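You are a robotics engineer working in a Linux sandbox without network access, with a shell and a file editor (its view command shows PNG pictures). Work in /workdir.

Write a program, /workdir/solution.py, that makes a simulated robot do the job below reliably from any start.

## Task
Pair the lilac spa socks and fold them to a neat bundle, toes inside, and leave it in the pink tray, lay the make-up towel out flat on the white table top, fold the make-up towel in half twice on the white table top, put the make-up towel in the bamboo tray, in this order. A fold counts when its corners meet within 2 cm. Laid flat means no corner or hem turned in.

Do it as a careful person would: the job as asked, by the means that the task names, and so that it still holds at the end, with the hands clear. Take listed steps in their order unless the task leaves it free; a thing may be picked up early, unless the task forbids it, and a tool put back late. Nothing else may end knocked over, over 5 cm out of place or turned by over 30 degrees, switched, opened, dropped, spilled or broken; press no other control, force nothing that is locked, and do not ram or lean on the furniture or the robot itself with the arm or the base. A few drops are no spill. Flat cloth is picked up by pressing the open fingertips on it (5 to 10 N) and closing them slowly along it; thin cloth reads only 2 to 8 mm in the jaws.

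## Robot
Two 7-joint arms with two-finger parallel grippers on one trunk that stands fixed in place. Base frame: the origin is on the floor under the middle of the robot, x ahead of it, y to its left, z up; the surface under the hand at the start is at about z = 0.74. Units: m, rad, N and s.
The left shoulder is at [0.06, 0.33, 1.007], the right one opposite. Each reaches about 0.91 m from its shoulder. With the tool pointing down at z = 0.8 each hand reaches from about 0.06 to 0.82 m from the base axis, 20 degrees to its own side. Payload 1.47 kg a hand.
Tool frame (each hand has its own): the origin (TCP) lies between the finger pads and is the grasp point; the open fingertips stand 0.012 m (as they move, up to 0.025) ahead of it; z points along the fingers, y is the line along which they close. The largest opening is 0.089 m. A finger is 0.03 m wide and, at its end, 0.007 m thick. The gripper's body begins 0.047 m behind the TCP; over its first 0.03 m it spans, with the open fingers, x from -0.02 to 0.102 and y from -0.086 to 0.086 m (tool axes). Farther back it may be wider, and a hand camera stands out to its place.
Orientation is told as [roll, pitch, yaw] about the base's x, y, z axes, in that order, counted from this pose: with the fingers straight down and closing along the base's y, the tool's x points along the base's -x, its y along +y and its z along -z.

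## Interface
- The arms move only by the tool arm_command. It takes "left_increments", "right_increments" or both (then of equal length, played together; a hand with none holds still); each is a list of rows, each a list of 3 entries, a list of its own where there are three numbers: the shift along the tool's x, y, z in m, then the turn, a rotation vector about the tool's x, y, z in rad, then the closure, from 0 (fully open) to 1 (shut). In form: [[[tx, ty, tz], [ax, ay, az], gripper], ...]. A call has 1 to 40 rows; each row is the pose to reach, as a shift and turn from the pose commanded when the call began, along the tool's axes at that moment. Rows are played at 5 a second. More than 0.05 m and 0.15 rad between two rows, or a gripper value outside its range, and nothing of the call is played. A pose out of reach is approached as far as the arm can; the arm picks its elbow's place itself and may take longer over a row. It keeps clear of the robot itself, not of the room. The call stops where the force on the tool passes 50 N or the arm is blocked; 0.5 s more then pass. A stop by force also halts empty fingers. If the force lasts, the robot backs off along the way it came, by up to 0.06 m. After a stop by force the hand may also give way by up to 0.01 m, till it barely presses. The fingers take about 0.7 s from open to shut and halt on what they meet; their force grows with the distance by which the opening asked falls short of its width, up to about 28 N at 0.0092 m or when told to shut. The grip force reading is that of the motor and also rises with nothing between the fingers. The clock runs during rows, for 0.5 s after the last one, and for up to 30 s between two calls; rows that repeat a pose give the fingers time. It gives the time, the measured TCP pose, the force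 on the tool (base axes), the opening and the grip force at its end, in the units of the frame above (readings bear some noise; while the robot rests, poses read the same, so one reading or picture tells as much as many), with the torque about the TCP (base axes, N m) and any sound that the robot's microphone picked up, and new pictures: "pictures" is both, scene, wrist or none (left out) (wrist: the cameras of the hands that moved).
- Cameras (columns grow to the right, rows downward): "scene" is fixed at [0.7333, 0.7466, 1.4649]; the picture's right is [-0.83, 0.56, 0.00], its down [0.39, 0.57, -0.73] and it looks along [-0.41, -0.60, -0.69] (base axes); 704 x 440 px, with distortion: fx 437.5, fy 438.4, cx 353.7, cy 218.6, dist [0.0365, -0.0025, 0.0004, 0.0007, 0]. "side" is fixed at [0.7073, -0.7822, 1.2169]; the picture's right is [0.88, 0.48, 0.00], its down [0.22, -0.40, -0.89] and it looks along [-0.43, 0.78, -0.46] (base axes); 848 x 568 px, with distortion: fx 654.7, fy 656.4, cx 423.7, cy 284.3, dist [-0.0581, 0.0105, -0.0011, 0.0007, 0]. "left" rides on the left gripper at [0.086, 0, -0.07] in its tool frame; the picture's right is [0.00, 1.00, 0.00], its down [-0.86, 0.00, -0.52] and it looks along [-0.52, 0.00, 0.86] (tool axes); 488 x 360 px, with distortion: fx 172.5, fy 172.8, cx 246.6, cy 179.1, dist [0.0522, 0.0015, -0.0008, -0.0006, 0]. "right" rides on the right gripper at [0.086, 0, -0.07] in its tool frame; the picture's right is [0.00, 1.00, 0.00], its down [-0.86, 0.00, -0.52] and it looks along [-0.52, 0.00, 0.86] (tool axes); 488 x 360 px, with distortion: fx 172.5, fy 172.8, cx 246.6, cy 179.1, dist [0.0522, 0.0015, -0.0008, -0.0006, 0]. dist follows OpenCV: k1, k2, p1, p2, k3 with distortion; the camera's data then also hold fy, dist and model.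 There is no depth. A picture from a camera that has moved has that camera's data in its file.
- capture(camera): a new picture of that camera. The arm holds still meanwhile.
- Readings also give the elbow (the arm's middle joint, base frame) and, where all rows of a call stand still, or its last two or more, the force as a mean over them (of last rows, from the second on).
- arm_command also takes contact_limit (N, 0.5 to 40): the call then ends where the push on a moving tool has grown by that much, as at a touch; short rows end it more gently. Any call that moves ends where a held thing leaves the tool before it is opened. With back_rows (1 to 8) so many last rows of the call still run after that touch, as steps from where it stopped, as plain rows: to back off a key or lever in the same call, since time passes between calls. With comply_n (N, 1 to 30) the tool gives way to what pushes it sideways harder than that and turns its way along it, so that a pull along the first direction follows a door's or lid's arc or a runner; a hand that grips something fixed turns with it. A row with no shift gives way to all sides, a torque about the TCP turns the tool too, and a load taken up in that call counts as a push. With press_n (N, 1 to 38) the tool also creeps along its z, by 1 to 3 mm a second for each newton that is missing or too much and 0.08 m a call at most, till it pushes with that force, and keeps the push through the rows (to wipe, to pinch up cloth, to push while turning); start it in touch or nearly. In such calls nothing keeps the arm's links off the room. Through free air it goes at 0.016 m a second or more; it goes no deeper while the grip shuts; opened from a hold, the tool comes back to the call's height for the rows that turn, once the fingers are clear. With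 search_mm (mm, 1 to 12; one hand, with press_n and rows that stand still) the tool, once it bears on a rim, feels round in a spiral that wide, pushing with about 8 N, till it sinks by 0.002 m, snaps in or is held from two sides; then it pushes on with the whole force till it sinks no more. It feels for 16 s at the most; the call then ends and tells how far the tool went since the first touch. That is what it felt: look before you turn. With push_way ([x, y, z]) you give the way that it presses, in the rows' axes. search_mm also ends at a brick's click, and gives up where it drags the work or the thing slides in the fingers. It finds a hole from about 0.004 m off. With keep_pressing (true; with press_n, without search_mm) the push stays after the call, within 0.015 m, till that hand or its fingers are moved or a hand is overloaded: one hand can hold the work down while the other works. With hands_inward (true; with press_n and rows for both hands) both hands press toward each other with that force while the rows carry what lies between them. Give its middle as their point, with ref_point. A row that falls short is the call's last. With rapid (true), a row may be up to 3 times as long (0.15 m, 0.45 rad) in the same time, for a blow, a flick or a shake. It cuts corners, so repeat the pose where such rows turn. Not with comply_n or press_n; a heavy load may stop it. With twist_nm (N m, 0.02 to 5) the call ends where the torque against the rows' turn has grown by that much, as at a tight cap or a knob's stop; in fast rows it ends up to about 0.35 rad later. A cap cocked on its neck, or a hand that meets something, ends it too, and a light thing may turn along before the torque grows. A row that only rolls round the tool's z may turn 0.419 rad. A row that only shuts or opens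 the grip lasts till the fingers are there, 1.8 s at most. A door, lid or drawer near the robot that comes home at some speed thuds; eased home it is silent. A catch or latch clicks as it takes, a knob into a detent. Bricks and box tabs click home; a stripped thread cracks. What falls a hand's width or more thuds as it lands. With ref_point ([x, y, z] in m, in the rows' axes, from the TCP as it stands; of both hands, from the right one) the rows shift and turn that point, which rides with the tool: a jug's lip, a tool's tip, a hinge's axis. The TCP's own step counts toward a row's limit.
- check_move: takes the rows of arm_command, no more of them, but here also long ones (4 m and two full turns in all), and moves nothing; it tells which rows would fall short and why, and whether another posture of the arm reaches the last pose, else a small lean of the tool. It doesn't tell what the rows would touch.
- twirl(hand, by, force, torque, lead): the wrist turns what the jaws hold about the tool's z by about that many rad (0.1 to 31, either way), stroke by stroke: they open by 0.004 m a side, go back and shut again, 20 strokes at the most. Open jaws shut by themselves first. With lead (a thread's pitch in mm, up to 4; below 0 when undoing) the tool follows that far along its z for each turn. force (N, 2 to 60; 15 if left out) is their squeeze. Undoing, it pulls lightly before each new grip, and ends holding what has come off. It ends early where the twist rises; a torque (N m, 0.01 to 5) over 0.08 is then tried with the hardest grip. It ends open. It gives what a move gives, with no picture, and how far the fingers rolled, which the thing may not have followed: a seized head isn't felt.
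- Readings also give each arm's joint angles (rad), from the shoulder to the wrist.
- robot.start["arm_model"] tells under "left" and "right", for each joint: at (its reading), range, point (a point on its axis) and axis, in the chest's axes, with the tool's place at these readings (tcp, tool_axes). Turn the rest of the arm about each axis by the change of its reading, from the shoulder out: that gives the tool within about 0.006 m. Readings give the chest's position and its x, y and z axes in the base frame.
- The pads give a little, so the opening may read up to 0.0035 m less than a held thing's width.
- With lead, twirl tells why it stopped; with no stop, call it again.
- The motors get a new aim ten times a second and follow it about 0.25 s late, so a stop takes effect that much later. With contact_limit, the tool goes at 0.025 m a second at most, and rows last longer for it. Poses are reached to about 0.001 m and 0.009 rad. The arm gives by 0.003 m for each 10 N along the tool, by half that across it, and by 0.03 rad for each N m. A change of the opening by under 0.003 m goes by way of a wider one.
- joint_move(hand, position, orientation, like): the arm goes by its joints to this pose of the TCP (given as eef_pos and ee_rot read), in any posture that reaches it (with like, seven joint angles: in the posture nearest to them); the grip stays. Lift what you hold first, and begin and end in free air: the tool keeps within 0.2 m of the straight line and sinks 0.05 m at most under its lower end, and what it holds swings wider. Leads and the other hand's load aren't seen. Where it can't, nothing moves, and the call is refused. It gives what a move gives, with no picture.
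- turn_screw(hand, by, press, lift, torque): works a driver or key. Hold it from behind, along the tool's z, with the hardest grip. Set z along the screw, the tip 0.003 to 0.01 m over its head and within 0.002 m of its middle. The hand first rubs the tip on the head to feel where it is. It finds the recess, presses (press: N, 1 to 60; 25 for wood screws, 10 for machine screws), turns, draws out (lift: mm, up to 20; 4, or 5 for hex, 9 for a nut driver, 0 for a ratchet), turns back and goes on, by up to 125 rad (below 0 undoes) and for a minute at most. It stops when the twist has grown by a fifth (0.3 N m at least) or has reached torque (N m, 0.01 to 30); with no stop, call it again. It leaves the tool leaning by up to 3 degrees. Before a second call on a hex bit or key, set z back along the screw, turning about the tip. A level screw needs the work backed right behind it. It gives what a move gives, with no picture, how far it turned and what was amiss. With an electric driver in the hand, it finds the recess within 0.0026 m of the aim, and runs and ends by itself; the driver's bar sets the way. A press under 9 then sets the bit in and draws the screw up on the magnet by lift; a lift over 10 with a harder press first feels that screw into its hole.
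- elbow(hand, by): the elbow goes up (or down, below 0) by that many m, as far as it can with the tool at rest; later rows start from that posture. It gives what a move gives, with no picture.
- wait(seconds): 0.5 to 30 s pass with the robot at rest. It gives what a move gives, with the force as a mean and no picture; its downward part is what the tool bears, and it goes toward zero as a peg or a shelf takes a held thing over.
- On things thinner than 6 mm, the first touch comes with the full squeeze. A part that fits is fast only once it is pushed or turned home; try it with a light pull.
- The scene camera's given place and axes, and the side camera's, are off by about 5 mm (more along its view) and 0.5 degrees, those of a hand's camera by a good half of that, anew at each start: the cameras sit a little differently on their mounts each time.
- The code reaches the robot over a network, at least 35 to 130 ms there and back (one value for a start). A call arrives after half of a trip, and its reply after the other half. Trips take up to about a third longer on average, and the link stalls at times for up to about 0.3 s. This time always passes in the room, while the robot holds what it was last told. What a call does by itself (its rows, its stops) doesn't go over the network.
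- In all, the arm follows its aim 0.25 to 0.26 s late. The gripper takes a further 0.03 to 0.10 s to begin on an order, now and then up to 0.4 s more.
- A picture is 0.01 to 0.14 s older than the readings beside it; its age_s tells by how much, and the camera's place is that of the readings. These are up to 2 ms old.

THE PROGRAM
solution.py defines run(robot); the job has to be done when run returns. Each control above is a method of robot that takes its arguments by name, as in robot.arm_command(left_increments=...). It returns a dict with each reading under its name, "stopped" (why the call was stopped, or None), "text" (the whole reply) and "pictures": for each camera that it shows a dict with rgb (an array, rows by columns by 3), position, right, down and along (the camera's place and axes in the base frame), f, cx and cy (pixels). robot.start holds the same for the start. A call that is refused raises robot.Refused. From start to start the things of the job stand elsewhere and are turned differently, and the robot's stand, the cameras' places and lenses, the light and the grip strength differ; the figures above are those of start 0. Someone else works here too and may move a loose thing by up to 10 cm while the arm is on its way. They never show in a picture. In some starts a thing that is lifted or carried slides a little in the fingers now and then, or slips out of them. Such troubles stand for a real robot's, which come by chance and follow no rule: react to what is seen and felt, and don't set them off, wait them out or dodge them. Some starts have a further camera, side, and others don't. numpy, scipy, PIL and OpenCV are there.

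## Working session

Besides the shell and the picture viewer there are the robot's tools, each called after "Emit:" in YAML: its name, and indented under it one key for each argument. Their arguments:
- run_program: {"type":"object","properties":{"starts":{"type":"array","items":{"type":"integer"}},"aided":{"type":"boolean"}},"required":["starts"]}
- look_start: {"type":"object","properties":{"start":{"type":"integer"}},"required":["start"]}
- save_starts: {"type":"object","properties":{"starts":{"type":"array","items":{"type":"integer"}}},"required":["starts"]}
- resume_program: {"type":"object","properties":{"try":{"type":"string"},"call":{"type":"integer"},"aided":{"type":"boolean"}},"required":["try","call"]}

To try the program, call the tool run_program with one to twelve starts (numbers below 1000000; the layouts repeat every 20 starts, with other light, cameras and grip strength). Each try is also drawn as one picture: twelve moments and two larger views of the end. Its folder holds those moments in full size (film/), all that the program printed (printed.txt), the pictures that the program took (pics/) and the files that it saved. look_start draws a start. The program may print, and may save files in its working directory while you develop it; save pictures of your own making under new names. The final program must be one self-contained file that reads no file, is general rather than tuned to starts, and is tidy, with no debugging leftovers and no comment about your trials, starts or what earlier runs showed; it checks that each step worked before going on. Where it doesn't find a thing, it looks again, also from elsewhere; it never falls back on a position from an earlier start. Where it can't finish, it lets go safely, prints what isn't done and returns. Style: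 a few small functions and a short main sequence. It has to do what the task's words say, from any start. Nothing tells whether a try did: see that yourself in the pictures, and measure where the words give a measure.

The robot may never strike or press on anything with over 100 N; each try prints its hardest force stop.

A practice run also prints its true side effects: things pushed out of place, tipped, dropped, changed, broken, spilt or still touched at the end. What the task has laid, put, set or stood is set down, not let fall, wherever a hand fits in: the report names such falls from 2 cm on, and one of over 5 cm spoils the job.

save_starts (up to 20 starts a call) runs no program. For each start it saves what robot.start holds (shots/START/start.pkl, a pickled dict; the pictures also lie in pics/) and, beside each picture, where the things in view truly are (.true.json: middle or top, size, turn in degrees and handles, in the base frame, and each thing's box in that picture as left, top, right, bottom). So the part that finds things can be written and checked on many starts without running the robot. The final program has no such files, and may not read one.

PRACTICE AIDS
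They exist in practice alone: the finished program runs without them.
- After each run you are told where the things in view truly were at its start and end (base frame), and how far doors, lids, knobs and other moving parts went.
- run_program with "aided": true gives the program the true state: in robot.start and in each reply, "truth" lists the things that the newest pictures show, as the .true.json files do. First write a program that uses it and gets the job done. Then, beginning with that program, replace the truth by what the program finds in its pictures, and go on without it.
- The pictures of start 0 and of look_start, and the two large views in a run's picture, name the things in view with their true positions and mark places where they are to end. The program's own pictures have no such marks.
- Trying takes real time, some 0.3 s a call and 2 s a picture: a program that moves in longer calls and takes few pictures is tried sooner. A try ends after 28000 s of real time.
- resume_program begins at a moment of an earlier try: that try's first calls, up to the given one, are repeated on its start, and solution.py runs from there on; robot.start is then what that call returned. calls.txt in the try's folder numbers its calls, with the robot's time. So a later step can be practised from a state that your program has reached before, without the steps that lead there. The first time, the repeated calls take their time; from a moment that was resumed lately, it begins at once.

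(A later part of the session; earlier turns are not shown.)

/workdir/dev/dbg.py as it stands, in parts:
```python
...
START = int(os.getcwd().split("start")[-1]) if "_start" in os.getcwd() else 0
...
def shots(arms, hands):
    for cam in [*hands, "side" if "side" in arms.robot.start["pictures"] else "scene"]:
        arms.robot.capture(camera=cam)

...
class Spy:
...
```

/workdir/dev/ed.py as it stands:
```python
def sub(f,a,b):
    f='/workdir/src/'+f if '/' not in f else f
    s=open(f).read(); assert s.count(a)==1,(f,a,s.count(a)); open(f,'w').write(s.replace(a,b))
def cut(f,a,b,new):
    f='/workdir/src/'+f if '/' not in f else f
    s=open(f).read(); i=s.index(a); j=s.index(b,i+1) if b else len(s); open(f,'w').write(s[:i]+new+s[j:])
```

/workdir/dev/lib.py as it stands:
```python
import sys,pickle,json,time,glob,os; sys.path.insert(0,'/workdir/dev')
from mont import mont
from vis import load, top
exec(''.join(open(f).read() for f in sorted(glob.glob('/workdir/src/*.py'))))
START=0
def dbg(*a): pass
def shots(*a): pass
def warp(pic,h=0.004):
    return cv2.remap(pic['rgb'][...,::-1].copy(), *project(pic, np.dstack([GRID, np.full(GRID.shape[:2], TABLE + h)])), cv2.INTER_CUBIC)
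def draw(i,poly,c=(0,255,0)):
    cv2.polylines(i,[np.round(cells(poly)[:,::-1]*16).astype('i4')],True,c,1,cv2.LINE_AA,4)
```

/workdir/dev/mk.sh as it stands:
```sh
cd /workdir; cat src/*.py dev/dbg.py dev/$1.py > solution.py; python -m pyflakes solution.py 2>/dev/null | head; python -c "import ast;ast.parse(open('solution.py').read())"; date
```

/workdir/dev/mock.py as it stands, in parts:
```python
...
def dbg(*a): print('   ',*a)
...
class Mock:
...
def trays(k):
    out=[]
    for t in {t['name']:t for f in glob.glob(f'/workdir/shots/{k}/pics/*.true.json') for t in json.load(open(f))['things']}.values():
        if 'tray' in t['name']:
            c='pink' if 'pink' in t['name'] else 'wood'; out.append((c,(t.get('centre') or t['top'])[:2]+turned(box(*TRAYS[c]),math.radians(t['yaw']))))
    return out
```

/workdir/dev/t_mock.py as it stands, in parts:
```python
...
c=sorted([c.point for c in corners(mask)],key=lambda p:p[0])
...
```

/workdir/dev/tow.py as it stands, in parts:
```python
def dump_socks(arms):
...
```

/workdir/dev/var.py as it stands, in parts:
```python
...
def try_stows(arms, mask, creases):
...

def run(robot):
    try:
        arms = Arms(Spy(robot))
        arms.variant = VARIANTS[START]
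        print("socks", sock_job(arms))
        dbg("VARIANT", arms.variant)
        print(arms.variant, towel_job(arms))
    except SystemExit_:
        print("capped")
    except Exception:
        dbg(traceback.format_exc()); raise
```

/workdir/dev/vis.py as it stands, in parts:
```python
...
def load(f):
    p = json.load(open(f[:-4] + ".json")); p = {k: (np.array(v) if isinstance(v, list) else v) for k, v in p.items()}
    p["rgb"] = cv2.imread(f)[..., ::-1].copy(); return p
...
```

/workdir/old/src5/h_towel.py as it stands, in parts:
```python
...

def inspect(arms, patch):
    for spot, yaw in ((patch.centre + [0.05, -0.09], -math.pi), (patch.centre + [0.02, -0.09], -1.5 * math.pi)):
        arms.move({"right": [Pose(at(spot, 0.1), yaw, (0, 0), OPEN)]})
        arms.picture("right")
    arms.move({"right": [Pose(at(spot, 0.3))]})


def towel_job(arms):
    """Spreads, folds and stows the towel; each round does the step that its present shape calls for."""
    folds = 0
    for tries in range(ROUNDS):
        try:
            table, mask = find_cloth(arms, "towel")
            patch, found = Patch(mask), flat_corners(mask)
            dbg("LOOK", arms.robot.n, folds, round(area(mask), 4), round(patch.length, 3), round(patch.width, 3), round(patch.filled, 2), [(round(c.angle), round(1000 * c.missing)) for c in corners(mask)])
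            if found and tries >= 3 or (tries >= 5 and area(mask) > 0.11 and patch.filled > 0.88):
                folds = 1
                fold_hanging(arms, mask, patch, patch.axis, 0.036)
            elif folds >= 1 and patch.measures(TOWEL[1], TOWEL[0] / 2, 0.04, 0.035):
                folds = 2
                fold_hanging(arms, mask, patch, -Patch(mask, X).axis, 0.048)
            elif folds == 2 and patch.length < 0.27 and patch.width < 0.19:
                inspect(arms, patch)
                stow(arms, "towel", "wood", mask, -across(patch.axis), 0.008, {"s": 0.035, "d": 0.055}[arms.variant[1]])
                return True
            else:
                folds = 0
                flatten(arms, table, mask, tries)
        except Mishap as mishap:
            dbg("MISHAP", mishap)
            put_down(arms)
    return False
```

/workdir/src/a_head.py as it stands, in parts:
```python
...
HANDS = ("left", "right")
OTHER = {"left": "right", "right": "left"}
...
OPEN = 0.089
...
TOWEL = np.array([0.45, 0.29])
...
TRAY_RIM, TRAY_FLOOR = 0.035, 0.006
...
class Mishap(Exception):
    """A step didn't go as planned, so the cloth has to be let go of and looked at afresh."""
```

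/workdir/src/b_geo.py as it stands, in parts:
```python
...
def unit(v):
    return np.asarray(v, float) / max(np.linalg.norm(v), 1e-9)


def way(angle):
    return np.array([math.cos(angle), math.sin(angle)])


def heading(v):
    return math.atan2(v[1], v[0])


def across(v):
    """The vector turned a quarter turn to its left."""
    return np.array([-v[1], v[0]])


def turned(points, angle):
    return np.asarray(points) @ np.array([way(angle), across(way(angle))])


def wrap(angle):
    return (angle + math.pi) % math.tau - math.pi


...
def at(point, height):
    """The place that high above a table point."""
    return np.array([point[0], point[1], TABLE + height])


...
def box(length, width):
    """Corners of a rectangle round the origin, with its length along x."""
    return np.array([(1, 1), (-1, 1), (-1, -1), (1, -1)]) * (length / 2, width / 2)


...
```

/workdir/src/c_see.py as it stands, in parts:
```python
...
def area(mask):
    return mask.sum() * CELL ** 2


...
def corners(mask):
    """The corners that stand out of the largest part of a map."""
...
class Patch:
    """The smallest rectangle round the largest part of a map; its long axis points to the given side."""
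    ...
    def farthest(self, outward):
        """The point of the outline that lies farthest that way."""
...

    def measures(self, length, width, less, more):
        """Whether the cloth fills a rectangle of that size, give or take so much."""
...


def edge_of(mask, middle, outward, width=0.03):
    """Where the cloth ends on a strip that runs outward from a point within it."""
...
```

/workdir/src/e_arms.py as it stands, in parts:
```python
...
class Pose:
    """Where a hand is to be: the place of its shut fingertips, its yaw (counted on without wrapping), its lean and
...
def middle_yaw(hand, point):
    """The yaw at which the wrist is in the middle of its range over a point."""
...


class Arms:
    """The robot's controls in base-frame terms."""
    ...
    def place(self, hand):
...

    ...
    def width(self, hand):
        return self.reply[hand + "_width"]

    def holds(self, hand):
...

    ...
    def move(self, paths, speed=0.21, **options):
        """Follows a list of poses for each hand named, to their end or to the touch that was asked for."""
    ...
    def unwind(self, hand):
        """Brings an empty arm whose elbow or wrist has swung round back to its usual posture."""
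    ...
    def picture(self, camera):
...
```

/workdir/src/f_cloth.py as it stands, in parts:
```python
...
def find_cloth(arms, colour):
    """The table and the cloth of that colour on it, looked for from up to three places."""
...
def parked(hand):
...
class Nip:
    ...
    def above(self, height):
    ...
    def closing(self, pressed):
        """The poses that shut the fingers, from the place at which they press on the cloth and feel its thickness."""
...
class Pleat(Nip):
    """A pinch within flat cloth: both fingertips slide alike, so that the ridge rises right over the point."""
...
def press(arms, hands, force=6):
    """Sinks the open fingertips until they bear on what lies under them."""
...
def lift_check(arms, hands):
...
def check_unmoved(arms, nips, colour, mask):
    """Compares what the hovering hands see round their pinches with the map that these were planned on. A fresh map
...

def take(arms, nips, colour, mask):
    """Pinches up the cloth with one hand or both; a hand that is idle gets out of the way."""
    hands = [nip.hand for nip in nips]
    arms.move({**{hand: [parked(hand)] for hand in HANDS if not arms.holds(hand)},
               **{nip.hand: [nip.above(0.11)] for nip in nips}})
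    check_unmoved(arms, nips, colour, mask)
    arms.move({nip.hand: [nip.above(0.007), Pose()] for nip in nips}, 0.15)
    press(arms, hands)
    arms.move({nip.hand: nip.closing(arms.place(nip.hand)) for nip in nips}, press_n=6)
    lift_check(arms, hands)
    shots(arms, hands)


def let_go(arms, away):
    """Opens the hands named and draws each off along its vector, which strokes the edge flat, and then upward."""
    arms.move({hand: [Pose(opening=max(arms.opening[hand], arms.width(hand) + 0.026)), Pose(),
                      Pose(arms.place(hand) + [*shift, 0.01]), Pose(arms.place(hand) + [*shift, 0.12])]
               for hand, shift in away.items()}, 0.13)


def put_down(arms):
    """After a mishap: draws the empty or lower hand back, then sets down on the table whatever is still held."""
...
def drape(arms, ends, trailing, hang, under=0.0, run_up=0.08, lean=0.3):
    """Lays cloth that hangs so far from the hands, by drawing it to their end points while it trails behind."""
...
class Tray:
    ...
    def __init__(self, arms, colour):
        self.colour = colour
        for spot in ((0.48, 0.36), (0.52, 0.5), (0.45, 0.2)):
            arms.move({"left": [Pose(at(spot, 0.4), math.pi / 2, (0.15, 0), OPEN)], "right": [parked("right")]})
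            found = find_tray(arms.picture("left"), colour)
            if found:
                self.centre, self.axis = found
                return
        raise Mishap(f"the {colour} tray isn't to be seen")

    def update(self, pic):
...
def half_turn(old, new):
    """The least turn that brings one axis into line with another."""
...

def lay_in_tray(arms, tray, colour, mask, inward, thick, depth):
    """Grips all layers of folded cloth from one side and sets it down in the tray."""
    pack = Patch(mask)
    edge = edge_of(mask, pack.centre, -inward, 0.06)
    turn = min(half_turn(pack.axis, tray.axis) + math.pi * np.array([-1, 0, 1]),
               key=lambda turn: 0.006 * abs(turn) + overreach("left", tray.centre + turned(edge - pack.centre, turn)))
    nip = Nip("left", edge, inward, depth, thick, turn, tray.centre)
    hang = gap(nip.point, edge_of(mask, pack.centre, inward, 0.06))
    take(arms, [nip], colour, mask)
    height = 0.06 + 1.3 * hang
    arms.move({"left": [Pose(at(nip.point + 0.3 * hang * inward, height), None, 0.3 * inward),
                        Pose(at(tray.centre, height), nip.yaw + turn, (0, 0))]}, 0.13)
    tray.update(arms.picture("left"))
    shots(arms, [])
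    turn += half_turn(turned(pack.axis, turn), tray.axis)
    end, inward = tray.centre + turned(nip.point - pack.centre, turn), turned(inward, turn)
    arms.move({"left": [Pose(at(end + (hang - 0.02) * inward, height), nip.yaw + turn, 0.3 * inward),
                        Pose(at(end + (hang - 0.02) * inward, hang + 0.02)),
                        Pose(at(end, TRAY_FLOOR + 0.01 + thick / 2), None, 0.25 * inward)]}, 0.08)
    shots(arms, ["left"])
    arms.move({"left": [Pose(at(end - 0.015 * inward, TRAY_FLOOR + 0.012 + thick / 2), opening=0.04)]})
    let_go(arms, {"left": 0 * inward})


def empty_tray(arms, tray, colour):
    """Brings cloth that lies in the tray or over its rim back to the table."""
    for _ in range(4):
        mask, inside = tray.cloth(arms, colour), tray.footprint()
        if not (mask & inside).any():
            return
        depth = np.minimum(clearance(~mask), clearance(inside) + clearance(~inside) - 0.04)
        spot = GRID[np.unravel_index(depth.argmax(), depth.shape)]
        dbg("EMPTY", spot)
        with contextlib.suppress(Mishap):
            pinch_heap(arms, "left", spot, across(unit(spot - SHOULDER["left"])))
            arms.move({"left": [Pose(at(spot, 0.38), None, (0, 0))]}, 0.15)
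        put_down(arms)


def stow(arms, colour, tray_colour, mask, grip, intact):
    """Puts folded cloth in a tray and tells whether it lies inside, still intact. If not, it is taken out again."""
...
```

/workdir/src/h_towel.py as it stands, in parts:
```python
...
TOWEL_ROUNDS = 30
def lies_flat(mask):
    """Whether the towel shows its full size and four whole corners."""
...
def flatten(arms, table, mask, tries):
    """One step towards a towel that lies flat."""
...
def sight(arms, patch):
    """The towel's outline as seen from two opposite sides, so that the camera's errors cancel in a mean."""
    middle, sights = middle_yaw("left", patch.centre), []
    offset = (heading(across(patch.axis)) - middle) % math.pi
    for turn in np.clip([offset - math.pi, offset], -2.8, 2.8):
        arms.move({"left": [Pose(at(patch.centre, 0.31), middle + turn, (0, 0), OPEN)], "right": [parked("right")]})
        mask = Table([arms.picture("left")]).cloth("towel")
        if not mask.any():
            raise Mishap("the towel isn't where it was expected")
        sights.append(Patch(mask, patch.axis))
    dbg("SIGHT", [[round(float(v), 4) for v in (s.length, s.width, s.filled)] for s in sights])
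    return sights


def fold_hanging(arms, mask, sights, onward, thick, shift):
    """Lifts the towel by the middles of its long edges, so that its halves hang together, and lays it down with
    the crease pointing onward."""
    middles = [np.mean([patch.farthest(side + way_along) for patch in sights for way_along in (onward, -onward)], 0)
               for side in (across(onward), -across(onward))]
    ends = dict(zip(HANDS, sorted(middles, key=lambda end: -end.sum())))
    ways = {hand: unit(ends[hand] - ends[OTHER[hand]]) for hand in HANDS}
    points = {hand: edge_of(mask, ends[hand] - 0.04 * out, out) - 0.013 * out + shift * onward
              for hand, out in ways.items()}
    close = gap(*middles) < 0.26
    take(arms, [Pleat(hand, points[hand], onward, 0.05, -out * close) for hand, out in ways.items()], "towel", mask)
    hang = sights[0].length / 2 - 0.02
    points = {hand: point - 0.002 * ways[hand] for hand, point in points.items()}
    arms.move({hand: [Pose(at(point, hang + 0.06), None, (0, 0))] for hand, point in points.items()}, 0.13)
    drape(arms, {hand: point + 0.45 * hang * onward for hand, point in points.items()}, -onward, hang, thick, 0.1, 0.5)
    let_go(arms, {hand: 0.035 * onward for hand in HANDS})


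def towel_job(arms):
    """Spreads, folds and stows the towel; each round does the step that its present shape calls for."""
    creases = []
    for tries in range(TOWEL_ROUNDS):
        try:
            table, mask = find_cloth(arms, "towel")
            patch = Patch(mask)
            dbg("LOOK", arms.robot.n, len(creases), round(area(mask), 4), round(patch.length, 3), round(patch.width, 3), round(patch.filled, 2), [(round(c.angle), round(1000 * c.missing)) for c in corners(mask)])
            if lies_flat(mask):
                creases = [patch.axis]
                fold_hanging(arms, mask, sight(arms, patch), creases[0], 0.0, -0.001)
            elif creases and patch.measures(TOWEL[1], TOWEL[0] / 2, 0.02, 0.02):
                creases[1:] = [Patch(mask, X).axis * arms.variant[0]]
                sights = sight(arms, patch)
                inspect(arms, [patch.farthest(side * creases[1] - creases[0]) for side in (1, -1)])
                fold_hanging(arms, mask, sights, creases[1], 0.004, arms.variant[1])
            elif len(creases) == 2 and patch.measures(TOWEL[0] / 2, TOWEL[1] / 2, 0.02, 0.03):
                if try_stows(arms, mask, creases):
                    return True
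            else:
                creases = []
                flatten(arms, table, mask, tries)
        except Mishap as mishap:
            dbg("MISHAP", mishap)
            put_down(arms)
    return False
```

```bash
cd /workdir; python - <<'EOF'
exec(open('/workdir/dev/ed.py').read())
cut('f_cloth.py','def take(arms','def let_go','''def reach_for(arms, nips, colour, mask):
    """Brings the open fingertips down to their pinches; a hand that is idle gets out of the way."""
    arms.move({**{hand: [parked(hand)] for hand in HANDS if not arms.holds(hand)},
               **{nip.hand: [nip.above(0.11)] for nip in nips}})
    check_unmoved(arms, nips, colour, mask)
    arms.move({nip.hand: [nip.above(0.007), Pose()] for nip in nips}, 0.15)


def pinch(arms, nips, force):
    press(arms, [nip.hand for nip in nips], force)
    arms.move({nip.hand: nip.closing(arms.place(nip.hand)) for nip in nips}, press_n=force)


def take(arms, nips, colour, mask):
    """Pinches up the cloth with one hand or both."""
    reach_for(arms, nips, colour, mask)
    pinch(arms, nips, 6)
    lift_check(arms, [nip.hand for nip in nips])
    shots(arms, [nip.hand for nip in nips])


''')
sub('f_cloth.py','def lay_in_tray(arms, tray, colour, mask, inward, thick, depth):','def lay_in_tray(arms, tray, colour, mask, inward, thick, depth, lean=0.3):')
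cut('f_cloth.py','    height = 0.06 + 1.3 * hang','def empty_tray','''    height = 0.06 + 1.3 * hang
    arms.move({"left": [Pose(at(nip.point + 0.3 * hang * inward, height), None, lean * inward),
                        Pose(at(tray.centre, height), nip.yaw + turn, lean * turned(inward, turn))]}, 0.13)
    tray.update(arms.picture("left"))
    shots(arms, [])
    turn += half_turn(turned(pack.axis, turn), tray.axis)
    end, inward = tray.centre + turned(nip.point - pack.centre, turn), turned(inward, turn)
    touch = end + (hang - 0.008 - 0.04 * lean) * inward
    arms.move({"left": [Pose(at(touch, height), nip.yaw + turn, lean * inward),
                        Pose(at(touch, hang + 0.026 - 0.02 * lean)),
                        Pose(at(end, TRAY_FLOOR + 0.01 + thick / 2), None, min(0.83 * lean, 0.4) * inward)]}, 0.08)
    shots(arms, ["left"])
    arms.move({"left": [Pose(at(end - 0.015 * inward, TRAY_FLOOR + 0.012 + thick / 2), opening=0.04)]})
    let_go(arms, {"left": 0 * inward})


''')
sub('f_cloth.py','''        self.colour = colour
        for spot''','''        self.colour = colour
        arms.unwind("left")
        for spot''')
sub('h_towel.py','''    dbg("SIGHT"''','''    arms.unwind("left")
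    dbg("SIGHT"''')
cut('h_towel.py','def fold_hanging','def towel_job','''def take_two_layers(arms, pleats, mask):
    """Pinches up the halved towel. Fingers that get only the upper layer smooth it out again and press harder."""
    reach_for(arms, pleats, "towel", mask)
    for force in arms.variant[0] + np.array([0, 6, 14]):
        pinch(arms, pleats, int(force))
        dbg("PLY", force, [(p.hand, arms.width(p.hand), arms.reply[p.hand + "_gripper_force"]) for p in pleats])
        pleats = [pleat for pleat in pleats
                  if arms.width(pleat.hand) < 0.0068 or arms.reply[pleat.hand + "_gripper_force"] < 10.5]
        if not pleats:
            return lift_check(arms, HANDS)
        shots(arms, [pleat.hand for pleat in pleats])
        arms.move({pleat.hand: [Pose(opening=share * pleat.opening) for share in (0.3, 0.5, 0.7, 0.85, 1, 1)]
                   for pleat in pleats}, press_n=6)
        shots(arms, [pleat.hand for pleat in pleats])
    raise Mishap("the fingers caught only one layer")


def fold_hanging(arms, mask, sights, onward, halved):
    """Lifts the towel by the middles of its long edges, so that its halves hang together, and lays it down with
    the crease pointing onward."""
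    middles = [np.mean([patch.farthest(side + way_along) for patch in sights for way_along in (onward, -onward)], 0)
               for side in (across(onward), -across(onward))]
    ends = dict(zip(HANDS, sorted(middles, key=lambda end: -end.sum())))
    ways = {hand: unit(ends[hand] - ends[OTHER[hand]]) for hand in HANDS}
    points = {hand: edge_of(mask, ends[hand] - 0.04 * out, out) - 0.013 * out + (0.002 * halved - 0.001) * onward
              for hand, out in ways.items()}
    opening = arms.variant[1] if halved else 0.05
    pleats = [Pleat(hand, points[hand], onward, opening, -out * halved) for hand, out in ways.items()]
    if halved:
        take_two_layers(arms, pleats, mask)
    else:
        take(arms, pleats, "towel", mask)
    hang = sights[0].length / 2 - 0.4 * opening
    points = {hand: point - 0.002 * ways[hand] for hand, point in points.items()}
    arms.move({hand: [Pose(at(point, hang + 0.06), None, (0, 0))] for hand, point in points.items()}, 0.13)
    drape(arms, {hand: point + 0.095 * onward for hand, point in points.items()}, -onward, hang, 0.004 * halved, 0.1, 0.5)
    let_go(arms, {hand: 0.7 * opening * onward for hand in HANDS})


''')
cut('h_towel.py','    creases = []\n    for tries',None,'''    folds = 0
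    for tries in range(TOWEL_ROUNDS):
        try:
            table, mask = find_cloth(arms, "towel")
            patch = Patch(mask)
            dbg("LOOK", arms.robot.n, folds, round(area(mask), 4), round(patch.length, 3), round(patch.width, 3), round(patch.filled, 2), [(round(c.angle), round(1000 * c.missing)) for c in corners(mask)])
            if lies_flat(mask):
                folds = 1
                fold_hanging(arms, mask, sight(arms, patch), patch.axis, halved=False)
            elif folds and patch.measures(TOWEL[1], TOWEL[0] / 2, 0.02, 0.02):
                folds = 2
                fold_hanging(arms, mask, sight(arms, patch), Patch(mask, X).axis, halved=True)
            elif folds == 2 and patch.measures(TOWEL[0] / 2, TOWEL[1] / 2, 0.02, 0.027):
                if try_stows(arms, mask):
                    return True
            else:
                folds = 0
                flatten(arms, table, mask, tries)
        except Mishap as mishap:
            dbg("MISHAP", mishap)
            put_down(arms)
    return False
''')
EOF
cat dev/mock.py dev/t_mock.py | head -150
```

```text
exec(open('/workdir/dev/lib.py').read())
import kin
def dbg(*a): print('   ',*a)
COL={'sock':(150,125,185),'towel':(50,120,120),'pink':(205,140,150),'wood':(200,155,90)}
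class Mock:
    class Refused(Exception): pass
    def __init__(s,k=0,ik=False):
        s.start=pickle.load(open(f'/workdir/shots/{k}/start.pkl','rb')); s.n=0; s.t=0; s.ik=ik
        s.r={k:v for k,v in s.start.items() if k!='pictures'}; s.polys=[]
        s.q={h:np.array(s.r[h+'_joint angles']) for h in HANDS}
    def R(s,h): return Rotation.from_euler('xyz',s.r[h+'_ee_rot']).as_matrix()@DOWN
    def arm_command(s,**kw):
        s.r=dict(s.r); s.n+=1
        for h in HANDS:
            rows=kw.get(h+'_increments')
            if not rows: continue
            assert len(rows)<=40
            R,p=s.R(h),np.array(s.r[h+'_eef_pos']); a,b=np.zeros(3),Rotation.identity()
            for t,w,g in rows:
                w=Rotation.from_rotvec(w)
                assert gap(t,a)<0.05 and (w*b.inv()).magnitude()<0.15,(gap(t,a),(w*b.inv()).magnitude())
                a,b=np.array(t),w
                if s.ik:
                    q,e=kin.ik(h,p+R@a,R@b.as_matrix(),np.clip(s.q[h],*(np.array(kin.M[h]['range']).T+[[1e-4],[-1e-4]]))); s.q[h]=q
                    if e>0.003 or q[5]<0.1: print('   IK',s.n,h,(p+R@a).round(2),round(e,3),q.round(1))
            s.r[h+'_eef_pos']=p+R@a; s.r[h+'_ee_rot']=Rotation.from_matrix(R@b.as_matrix()@DOWN).as_euler('xyz')
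            if 'press_n' in kw: s.r[h+'_eef_pos'][2]=min(s.r[h+'_eef_pos'][2],0.765)
            s.r[h+'_width']=max(OPEN*(1-g),0.004); s.r[h+'_force']=np.array([0,0,kw.get('press_n',0)]); n=len(rows)
        s.t+=n/5+0.6; s.r.update(stopped=None,text='')
        return s.r
    def joint_move(s,hand,position,orientation,like):
        s.r=dict(s.r); s.r[hand+'_eef_pos']=np.array(position); s.r[hand+'_ee_rot']=np.array(orientation); s.r[hand+'_joint angles']=np.array(like); s.q[hand]=np.array(like); return s.r
    def capture(s,camera):
        p=dict(s.start['pictures'][camera]); R=s.R(camera)
        p.update(position=s.r[camera+'_eef_pos']+R@[0.086,0,-0.07],right=R@[0,1,0],down=R@unit([-0.86,0,-0.52]),along=R@unit([-0.52,0,0.86]),dist=np.zeros(5))
        v,u=np.mgrid[:360,:488]; d=p['along']+((u-p['cx'])/p['f'])[...,None]*p['right']+((v-p['cy'])/p['fy'])[...,None]*p['down']
        P=p['position']+d*((TABLE+0.004-p['position'][2])/np.minimum(d[...,2],-1e-3))[...,None]
        rgb=np.full((360,488,3),(200,190,180),'u1')
        for c,poly in s.polys: rgb[sample(paint(poly),P.reshape(-1,3)).reshape(360,488)>0.5]=COL[c]
        p['rgb']=rgb; return {'pictures':{camera:p}}
def trays(k):
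    out=[]
    for t in {t['name']:t for f in glob.glob(f'/workdir/shots/{k}/pics/*.true.json') for t in json.load(open(f))['things']}.values():
        if 'tray' in t['name']:
            c='pink' if 'pink' in t['name'] else 'wood'; out.append((c,(t.get('centre') or t['top'])[:2]+turned(box(*TRAYS[c]),math.radians(t['yaw']))))
    return out
exec(open('/workdir/dev/mock.py').read())
class SystemExit_(Exception): pass
exec(open('/workdir/dev/var.py').read())
def setup(polys,k=0):
    m=Mock(k,len(sys.argv)>1); m.polys=trays(k)+polys; A=Arms(m); return (m,A)+find_cloth(A,polys[0][0])
tw=np.array([0.5,-0.08])+turned(box(0.45,0.29),1.5)
m,A,T,mask=setup([('towel',tw)]); p=Patch(mask)
c=sorted([c.point for c in corners(mask)],key=lambda p:p[0])
print(lies_flat(mask))
spread_by(A,mask,np.array([0.5,-0.08]),*c[:2],X); print(m.t)
survey(A); fold_hanging(A,mask,sight(A,p),p.axis,0,0); print(m.t)
for sg in (1,-1):
    m,A,T,mask=setup([('towel',np.array([0.5,-0.08])+turned(box(0.225,0.29),1.5))]); p=Patch(mask); s=sight(A,p); inspect(A,[p.farthest(X-Y),p.farthest(-X-Y)]); fold_hanging(A,mask,s,sg*Patch(mask,X).axis,0.004,0); print(m.t)
for k,v in ((2,"C50 D45"),(19,"C50")):
    m,A,T,mask=setup([('towel',np.array([0.5,-0.08])+turned(box(0.225,0.145),1.5))],k); A.variant=(1,0,v)
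    try: try_stows(A,mask,[Y,X])
    except SystemExit_: pass
    print(m.t)
tr=Tray(A,'wood'); m.polys.append(('towel',tr.centre+turned(box(0.2,0.15),1))); empty_tray(A,tr,'towel')
```

Emit:
save_starts:
  starts: [160,161,162,163,164,165,166,167,168,169,170,171,172,173,174,175,176,177,178,179]

```text
shots/160: start.pkl, pics/000_scene.true.json, pics/000_right.true.json, pics/000_left.true.json, pics/000_side.true.json
shots/161: start.pkl, pics/000_scene.true.json, pics/000_right.true.json, pics/000_left.true.json, pics/000_side.true.json
shots/162: start.pkl, pics/000_scene.true.json, pics/000_right.true.json, pics/000_left.true.json, pics/000_side.true.json
shots/163: start.pkl, pics/000_scene.true.json, pics/000_right.true.json, pics/000_left.true.json, pics/000_side.true.json
shots/164: start.pkl, pics/000_scene.true.json, pics/000_right.true.json, pics/000_left.true.json, pics/000_side.true.json
shots/165: start.pkl, pics/000_scene.true.json, pics/000_right.true.json, pics/000_left.true.json, pics/000_side.true.json
shots/166: start.pkl, pics/000_scene.true.json, pics/000_right.true.json, pics/000_left.true.json, pics/000_side.true.json
shots/167: start.pkl, pics/000_scene.true.json, pics/000_right.true.json, pics/000_left.true.json, pics/000_side.true.json
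shots/168: start.pkl, pics/000_scene.true.json, pics/000_right.true.json, pics/000_left.true.json, pics/000_side.true.json
shots/169: start.pkl, pics/000_scene.true.json, pics/000_right.true.json, pics/000_left.true.json, pics/000_side.true.json
shots/170: start.pkl, pics/000_scene.true.json, pics/000_right.true.json, pics/000_left.true.json, pics/000_side.true.json
shots/171: start.pkl, pics/000_scene.true.json, pics/000_right.true.json, pics/000_left.true.json, pics/000_side.true.json
shots/172: start.pkl, pics/000_scene.true.json, pics/000_right.true.json, pics/000_left.true.json, pics/000_side.true.json
shots/173: start.pkl, pics/000_scene.true.json, pics/000_right.true.json, pics/000_left.true.json, pics/000_side.true.json
shots/174: start.pkl, pics/000_scene.true.json, pics/000_right.true.json, pics/000_left.true.json, pics/000_side.true.json
shots/175: start.pkl, pics/000_scene.true.json, pics/000_right.true.json, pics/000_left.true.json, pics/000_side.true.json
shots/176: start.pkl, pics/000_scene.true.json, pics/000_right.true.json, pics/000_left.true.json, pics/000_side.true.json
shots/177: start.pkl, pics/000_scene.true.json, pics/000_right.true.json, pics/000_left.true.json, pics/000_side.true.json
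shots/178: start.pkl, pics/000_scene.true.json, pics/000_right.true.json, pics/000_left.true.json, pics/000_side.true.json
shots/179: start.pkl, pics/000_scene.true.json, pics/000_right.true.json, pics/000_left.true.json, pics/000_side.true.json
```

```bash
cd /workdir; python - <<'EOF'
import pickle
print([s for s in range(160,180) if 'side' in pickle.load(open(f'shots/{s}/start.pkl','rb'))['pictures']])
EOF
cp dev/var.py old/src6/var015.py
python - <<'EOF'
t=open('/workdir/dev/tow.py').read(); dump=t[:t.index('def run(')]
open('/workdir/dev/var.py','w').write(dump+'''
def inspect(arms, patch):
    point = patch.farthest(-patch.axis + across(patch.axis)); out = unit(point - patch.centre)
    middle = middle_yaw("right", point); yaw = middle + np.clip(wrap(heading(-X * -1) - middle), -2.6, 2.6)
    shots(arms, [])
    cam = patch.centre + 0.135 * across(patch.axis) - 0.02 * patch.axis
    arms.move({"left": [parked("left")], "right": [Pose(at(cam + 0.086 * way(yaw), 0.06), yaw, (0, 0), OPEN)]}, 0.24)
    arms.picture("right"); dbg("INSPECT", patch.centre.round(4).tolist())
    arms.move({"right": [Pose(at(cam, 0.2))]}, 0.24)

class Fake:
    def __init__(s, patch): s.centre, s.axis = np.array([0.54, np.clip(patch.centre[1], -0.05, 0.0)]), Y
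    def update(s, pic): pass

def try_stows(arms, mask):
    import time
    sides = arms.variant[2].split()
    for k, side in enumerate(sides):
        patch = Patch(mask)
        inspect(arms, patch)
        if not patch.measures(TOWEL[0] / 2, TOWEL[1] / 2, 0.02, 0.027) or patch.filled < 0.88:
            dbg("SIDE ruined", k); return False
        if time.time() - arms.robot.t0 > 3100: side = sides[-1]
        inward = {"B": -across(patch.axis), "D": patch.axis}[side[0]]
        grip = inward, 0.012, int(side[1:3]) / 1000, int(side[4:]) / 10
        dbg("SIDE", side, k)
        if side is sides[-1]:
            global empty_tray
            empty_tray = lambda *a: None
            dbg("OK", stow(arms, "towel", "bamboo", mask, grip, lambda pack: pack.measures(TOWEL[0] / 2, TOWEL[1] / 2, 0.025, 0.03)))
            return True
        lay_in_tray(arms, Fake(patch), "towel", mask, *grip)
        _, mask = find_cloth(arms, "towel"); p = Patch(mask)
        dbg("LOOK", arms.robot.n, "V", round(area(mask), 4), round(p.length, 3), round(p.width, 3), round(p.filled, 2))

VARIANTS = {
 162: (10, 0.05, "B40/3 D50/9 B40/8"), 166: (10, 0.065, "B55/3 D50/9 B55/8"), 174: (16, 0.05, "B40/8 B55/3 B55/8"),
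 177: (10, 0.065, "B55/8 B40/3 D50/9"), 179: (16, 0.05, "D50/9 B55/3 B45/6"), 167: (10, 0.065, "B70/5 B40/8 B45/3"),
 160: (10, 0.05, "B40/3 B55/8 D50/9 B45/3"), 163: (10, 0.065, "B55/3 B40/8 B70/5 B55/8"), 164: (16, 0.05, "B40/8 B70/5 B55/3 D50/9"),
 165: (10, 0.05, "B55/8 D50/9 B40/3 B40/8"), 169: (10, 0.065, "D50/9 B40/3 B55/8 B55/3"), 172: (16, 0.05, "B70/5 B55/3 B40/8 D50/9")}

def run(robot):
    try:
        arms = Arms(Spy(robot))
        arms.variant = VARIANTS[START]
        dump_socks(arms)
        dbg("VARIANT", arms.variant)
        print(arms.variant, towel_job(arms))
    except SystemExit_:
        print("capped")
    except Exception:
        dbg(traceback.format_exc()); raise
''')
EOF
sed -i "s/'wood':(200,155,90)/'bamboo':(200,150,80)/; s/else 'wood'/else 'bamboo'/; s/s.r\[h+'_force'\]=np.array/s.r[h+'_gripper_force']=20; s.r[h+'_force']=np.array/; s/max(OPEN\*(1-g),0.004)/max(OPEN*(1-g),s.w)/; s/s.ik=ik/s.ik=ik; s.w=0.008; s.t0=time.time()/" dev/mock.py
cat > dev/t_mock.py <<'EOF'
exec(open('/workdir/dev/mock.py').read())
class SystemExit_(Exception): pass
exec(open('/workdir/dev/var.py').read())
def setup(polys,k=0):
    m=Mock(k,len(sys.argv)>1); m.polys=trays(k)+polys; A=Arms(m); A.variant=(10,0.065,''); return (m,A)+find_cloth(A,polys[0][0])
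if len(sys.argv)<2:
    tw=np.array([0.5,-0.08])+turned(box(0.45,0.29),1.5)
    m,A,T,mask=setup([('towel',tw)]); p=Patch(mask)
    print(lies_flat(mask))
    fold_hanging(A,mask,sight(A,p),p.axis,False); print(m.t)
    for w in (0.008,0.004):
        m,A,T,mask=setup([('towel',np.array([0.5,-0.08])+turned(box(0.225,0.29),1.5))]); m.w=w; p=Patch(mask); s=sight(A,p)
        try: fold_hanging(A,mask,s,Patch(mask,X).axis,True); print(m.t)
        except Mishap as e: print(e); put_down(A)
for k,v in ((2,"B55/8 D50/9 B55/8"),(19,"B45/6"),(17,"D50/9"),(0,"B40/8"),(4,"D50/9"),(14,"B55/8")):
    print('--',k,v)
    m,A,T,mask=setup([('towel',np.array([0.54,-0.08])+turned(box(0.225,0.15),1.5))],k); A.variant=(1,0,v)
    try_stows(A,mask)
    print(m.t)
EOF
python dev/t_mock.py 2>&1 | tail -70
```

```text
[160, 161, 162, 163, 164, 165, 166, 167, 168, 169, 170, 171, 172, 173, 174, 175, 176, 177, 178, 179]
    UNMOVED left -0.0016
    THICK 0.0083 0.012 [0. 0.]
    BARE 0.0041
    TRAY bamboo 0.88 [0.828 0.552] 110
    BARE 0.0076
    TRAY bamboo 1.09 [0.832 0.584] 110
    TRAY bamboo end [0.832 0.584] 0.0122 [0.211, 0.09, 0.644, 0.012]
    OK False
115.6
-- 19 B45/6
    INSPECT [0.5399, -0.0797]
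    SIDE B45/6 0
    TRAY bamboo 1.04 [0.8   0.484] 38
    UNMOVED left -0.0018
    THICK 0.0062 0.012 [0. 0.]
    BARE 0.0076
    TRAY bamboo 0.9 [0.824 0.508] 38
    BARE 0.0049
    TRAY bamboo 1.07 [0.808 0.492] 38
    TRAY bamboo end [0.808 0.492] 0.022 [0.221, 0.132, 0.754, 0.022]
    OK False
49.400000000000006
-- 17 D50/9
    INSPECT [0.5399, -0.0797]
    SIDE D50/9 0
    TRAY bamboo 1.05 [0.768 0.476] 160
    UNMOVED left -0.0011
    THICK 0.0072 0.012 [-0.  0.]
    BARE 0.0011
    BARE 0.003
    TRAY bamboo end [0.768 0.476] 0.0323 [0.222, 0.148, 0.987, 0.032]
    OK False
52.199999999999996
-- 0 B40/8
    INSPECT [0.5399, -0.0797]
    SIDE B40/8 0
    TRAY bamboo 1.11 [0.56  0.364] 90
    UNMOVED left -0.0019
    THICK 0.0053 0.012 [0. 0.]
    BARE 0.0016
    BARE 0.0022
    TRAY bamboo end [0.56  0.364] 0.0325 [0.222, 0.148, 0.993, 0.033]
    OK False
47.0
-- 4 D50/9
    INSPECT [0.5399, -0.0797]
    SIDE D50/9 0
    TRAY bamboo 1.09 [0.608 0.412] 90
    UNMOVED left -0.0011
    THICK 0.0072 0.012 [-0.  0.]
    BARE 0.0041
    TRAY bamboo 0.86 [0.632 0.408] 90
    BARE 0.0059
    TRAY bamboo 1.07 [0.612 0.416] 90
    TRAY bamboo end [0.612 0.416] 0.0325 [0.222, 0.148, 0.987, 0.032]
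    OK False
48.39999999999999
-- 14 B55/8
    INSPECT [0.5399, -0.0797]
    SIDE B55/8 0
    TRAY bamboo 0.99 [0.696 0.636] 94
    UNMOVED left -0.0016
    THICK 0.0083 0.012 [0. 0.]
    BARE 0.0032
    TRAY bamboo 0.84 [0.696 0.628] 94
    BARE 0.006
    TRAY bamboo 1.04 [0.704 0.652] 94
    TRAY bamboo end [0.704 0.652] 0.0129 [0.175, 0.109, 0.677, 0.013]
    OK False
48.79999999999999
```

```bash
cd /workdir; python dev/t_mock.py 2>&1 | head -30; timeout 500 python dev/t_mock.py ik 2>&1 | grep -v 'BARE\|TRAY\|UNMOVED\|THICK\|INSPECT' | awk '{k=$1" "$2; if(k!=p || $1!="IK") print; p=k}' | cut -c1-150
```

```text
    FLAT? [0.288 0.289 0.446 0.448]
True
    SIGHT [[0.4532, 0.2907, 0.9987], [0.4532, 0.2907, 0.9987]]
    UNMOVED left 0.0017
    UNMOVED right 0.0018
    THICK 0.0031 0.0 [-0.  0.]
    THICK 0.0031 0.0 [-0.  0.]
40.599999999999994
    SIGHT [[0.2927, 0.2279, 0.9915], [0.2929, 0.2281, 0.9911]]
    UNMOVED left 0.0017
    UNMOVED right 0.0017
    THICK 0.0059 0.0 [0. 0.]
    THICK 0.0059 0.0 [0. 0.]
    PLY 10 [('left', 0.008, 20), ('right', 0.008, 20)]
35.99999999999999
    SIGHT [[0.2927, 0.2279, 0.9915], [0.2929, 0.2281, 0.9911]]
    UNMOVED left 0.0017
    UNMOVED right 0.0017
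    THICK 0.0059 0.0 [0. 0.]
    THICK 0.0059 0.0 [0. 0.]
    PLY 10 [('left', 0.004, 20), ('right', 0.004, 20)]
    THICK 0.0059 0.0 [0. 0.]
    THICK 0.0059 0.0 [0. 0.]
    PLY 16 [('left', 0.004, 20), ('right', 0.004, 20)]
    THICK 0.0059 0.0 [0. 0.]
    THICK 0.0059 0.0 [0. 0.]
    PLY 24 [('left', 0.004, 20), ('right', 0.004, 20)]
the fingers caught only one layer
-- 2 B55/8 D50/9 B55/8
    INSPECT [0.5399, -0.0797]
-- 2 B55/8 D50/9 B55/8
    SIDE B55/8 0
    LOOK 18 V 0.0346 0.23 0.154 0.98
    SIDE D50/9 1
    LOOK 33 V 0.0346 0.23 0.154 0.98
    SIDE B55/8 2
   IK 44 left [0.59 0.06 0.95] 0.0 [ 1.8  0.5 -1.3  2.3  0.2  0.1 -1. ]
    OK False
115.6
-- 19 B45/6
    SIDE B45/6 0
    OK False
49.400000000000006
-- 17 D50/9
    SIDE D50/9 0
    OK False
52.199999999999996
-- 0 B40/8
    SIDE B40/8 0
   IK 15 left [0.56 0.36 0.97] 0.0 [ 0.8 -0.3 -1.   2.5 -1.1  0.1 -0.8]
    OK False
47.0
-- 4 D50/9
    SIDE D50/9 0
    OK False
48.39999999999999
-- 14 B55/8
    SIDE B55/8 0
   IK 14 left [0.59 0.22 0.95] 0.0 [ 1.   0.  -0.9  2.3 -1.4  0.1 -0.1]
   IK 15 left [0.72 0.63 0.87] 0.0 [-1.2  0.9  0.8  1.7 -0.9  0.1 -1.4]
    OK False
48.79999999999999
```

```bash
cd /workdir; sed -i 's#\(B[0-9][0-9]\)/8#\1/7#g' dev/var.py; sed -i 's/^CAP = .*/CAP = 4000/' dev/dbg.py; grep -A4 '^VARIANTS' dev/var.py; sh dev/mk.sh var
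```

```text
VARIANTS = {
 162: (10, 0.05, "B40/3 D50/9 B40/7"), 166: (10, 0.065, "B55/3 D50/9 B55/7"), 174: (16, 0.05, "B40/7 B55/3 B55/7"),
 177: (10, 0.065, "B55/7 B40/3 D50/9"), 179: (16, 0.05, "D50/9 B55/3 B45/6"), 167: (10, 0.065, "B70/5 B40/7 B45/3"),
 160: (10, 0.05, "B40/3 B55/7 D50/9 B45/3"), 163: (10, 0.065, "B55/3 B40/7 B70/5 B55/7"), 164: (16, 0.05, "B40/7 B70/5 B55/3 D50/9"),
 165: (10, 0.05, "B55/7 D50/9 B40/3 B40/7"), 169: (10, 0.065, "D50/9 B40/3 B55/7 B55/3"), 172: (16, 0.05, "B70/5 B55/3 B40/7 D50/9")}
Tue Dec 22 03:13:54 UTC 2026
```

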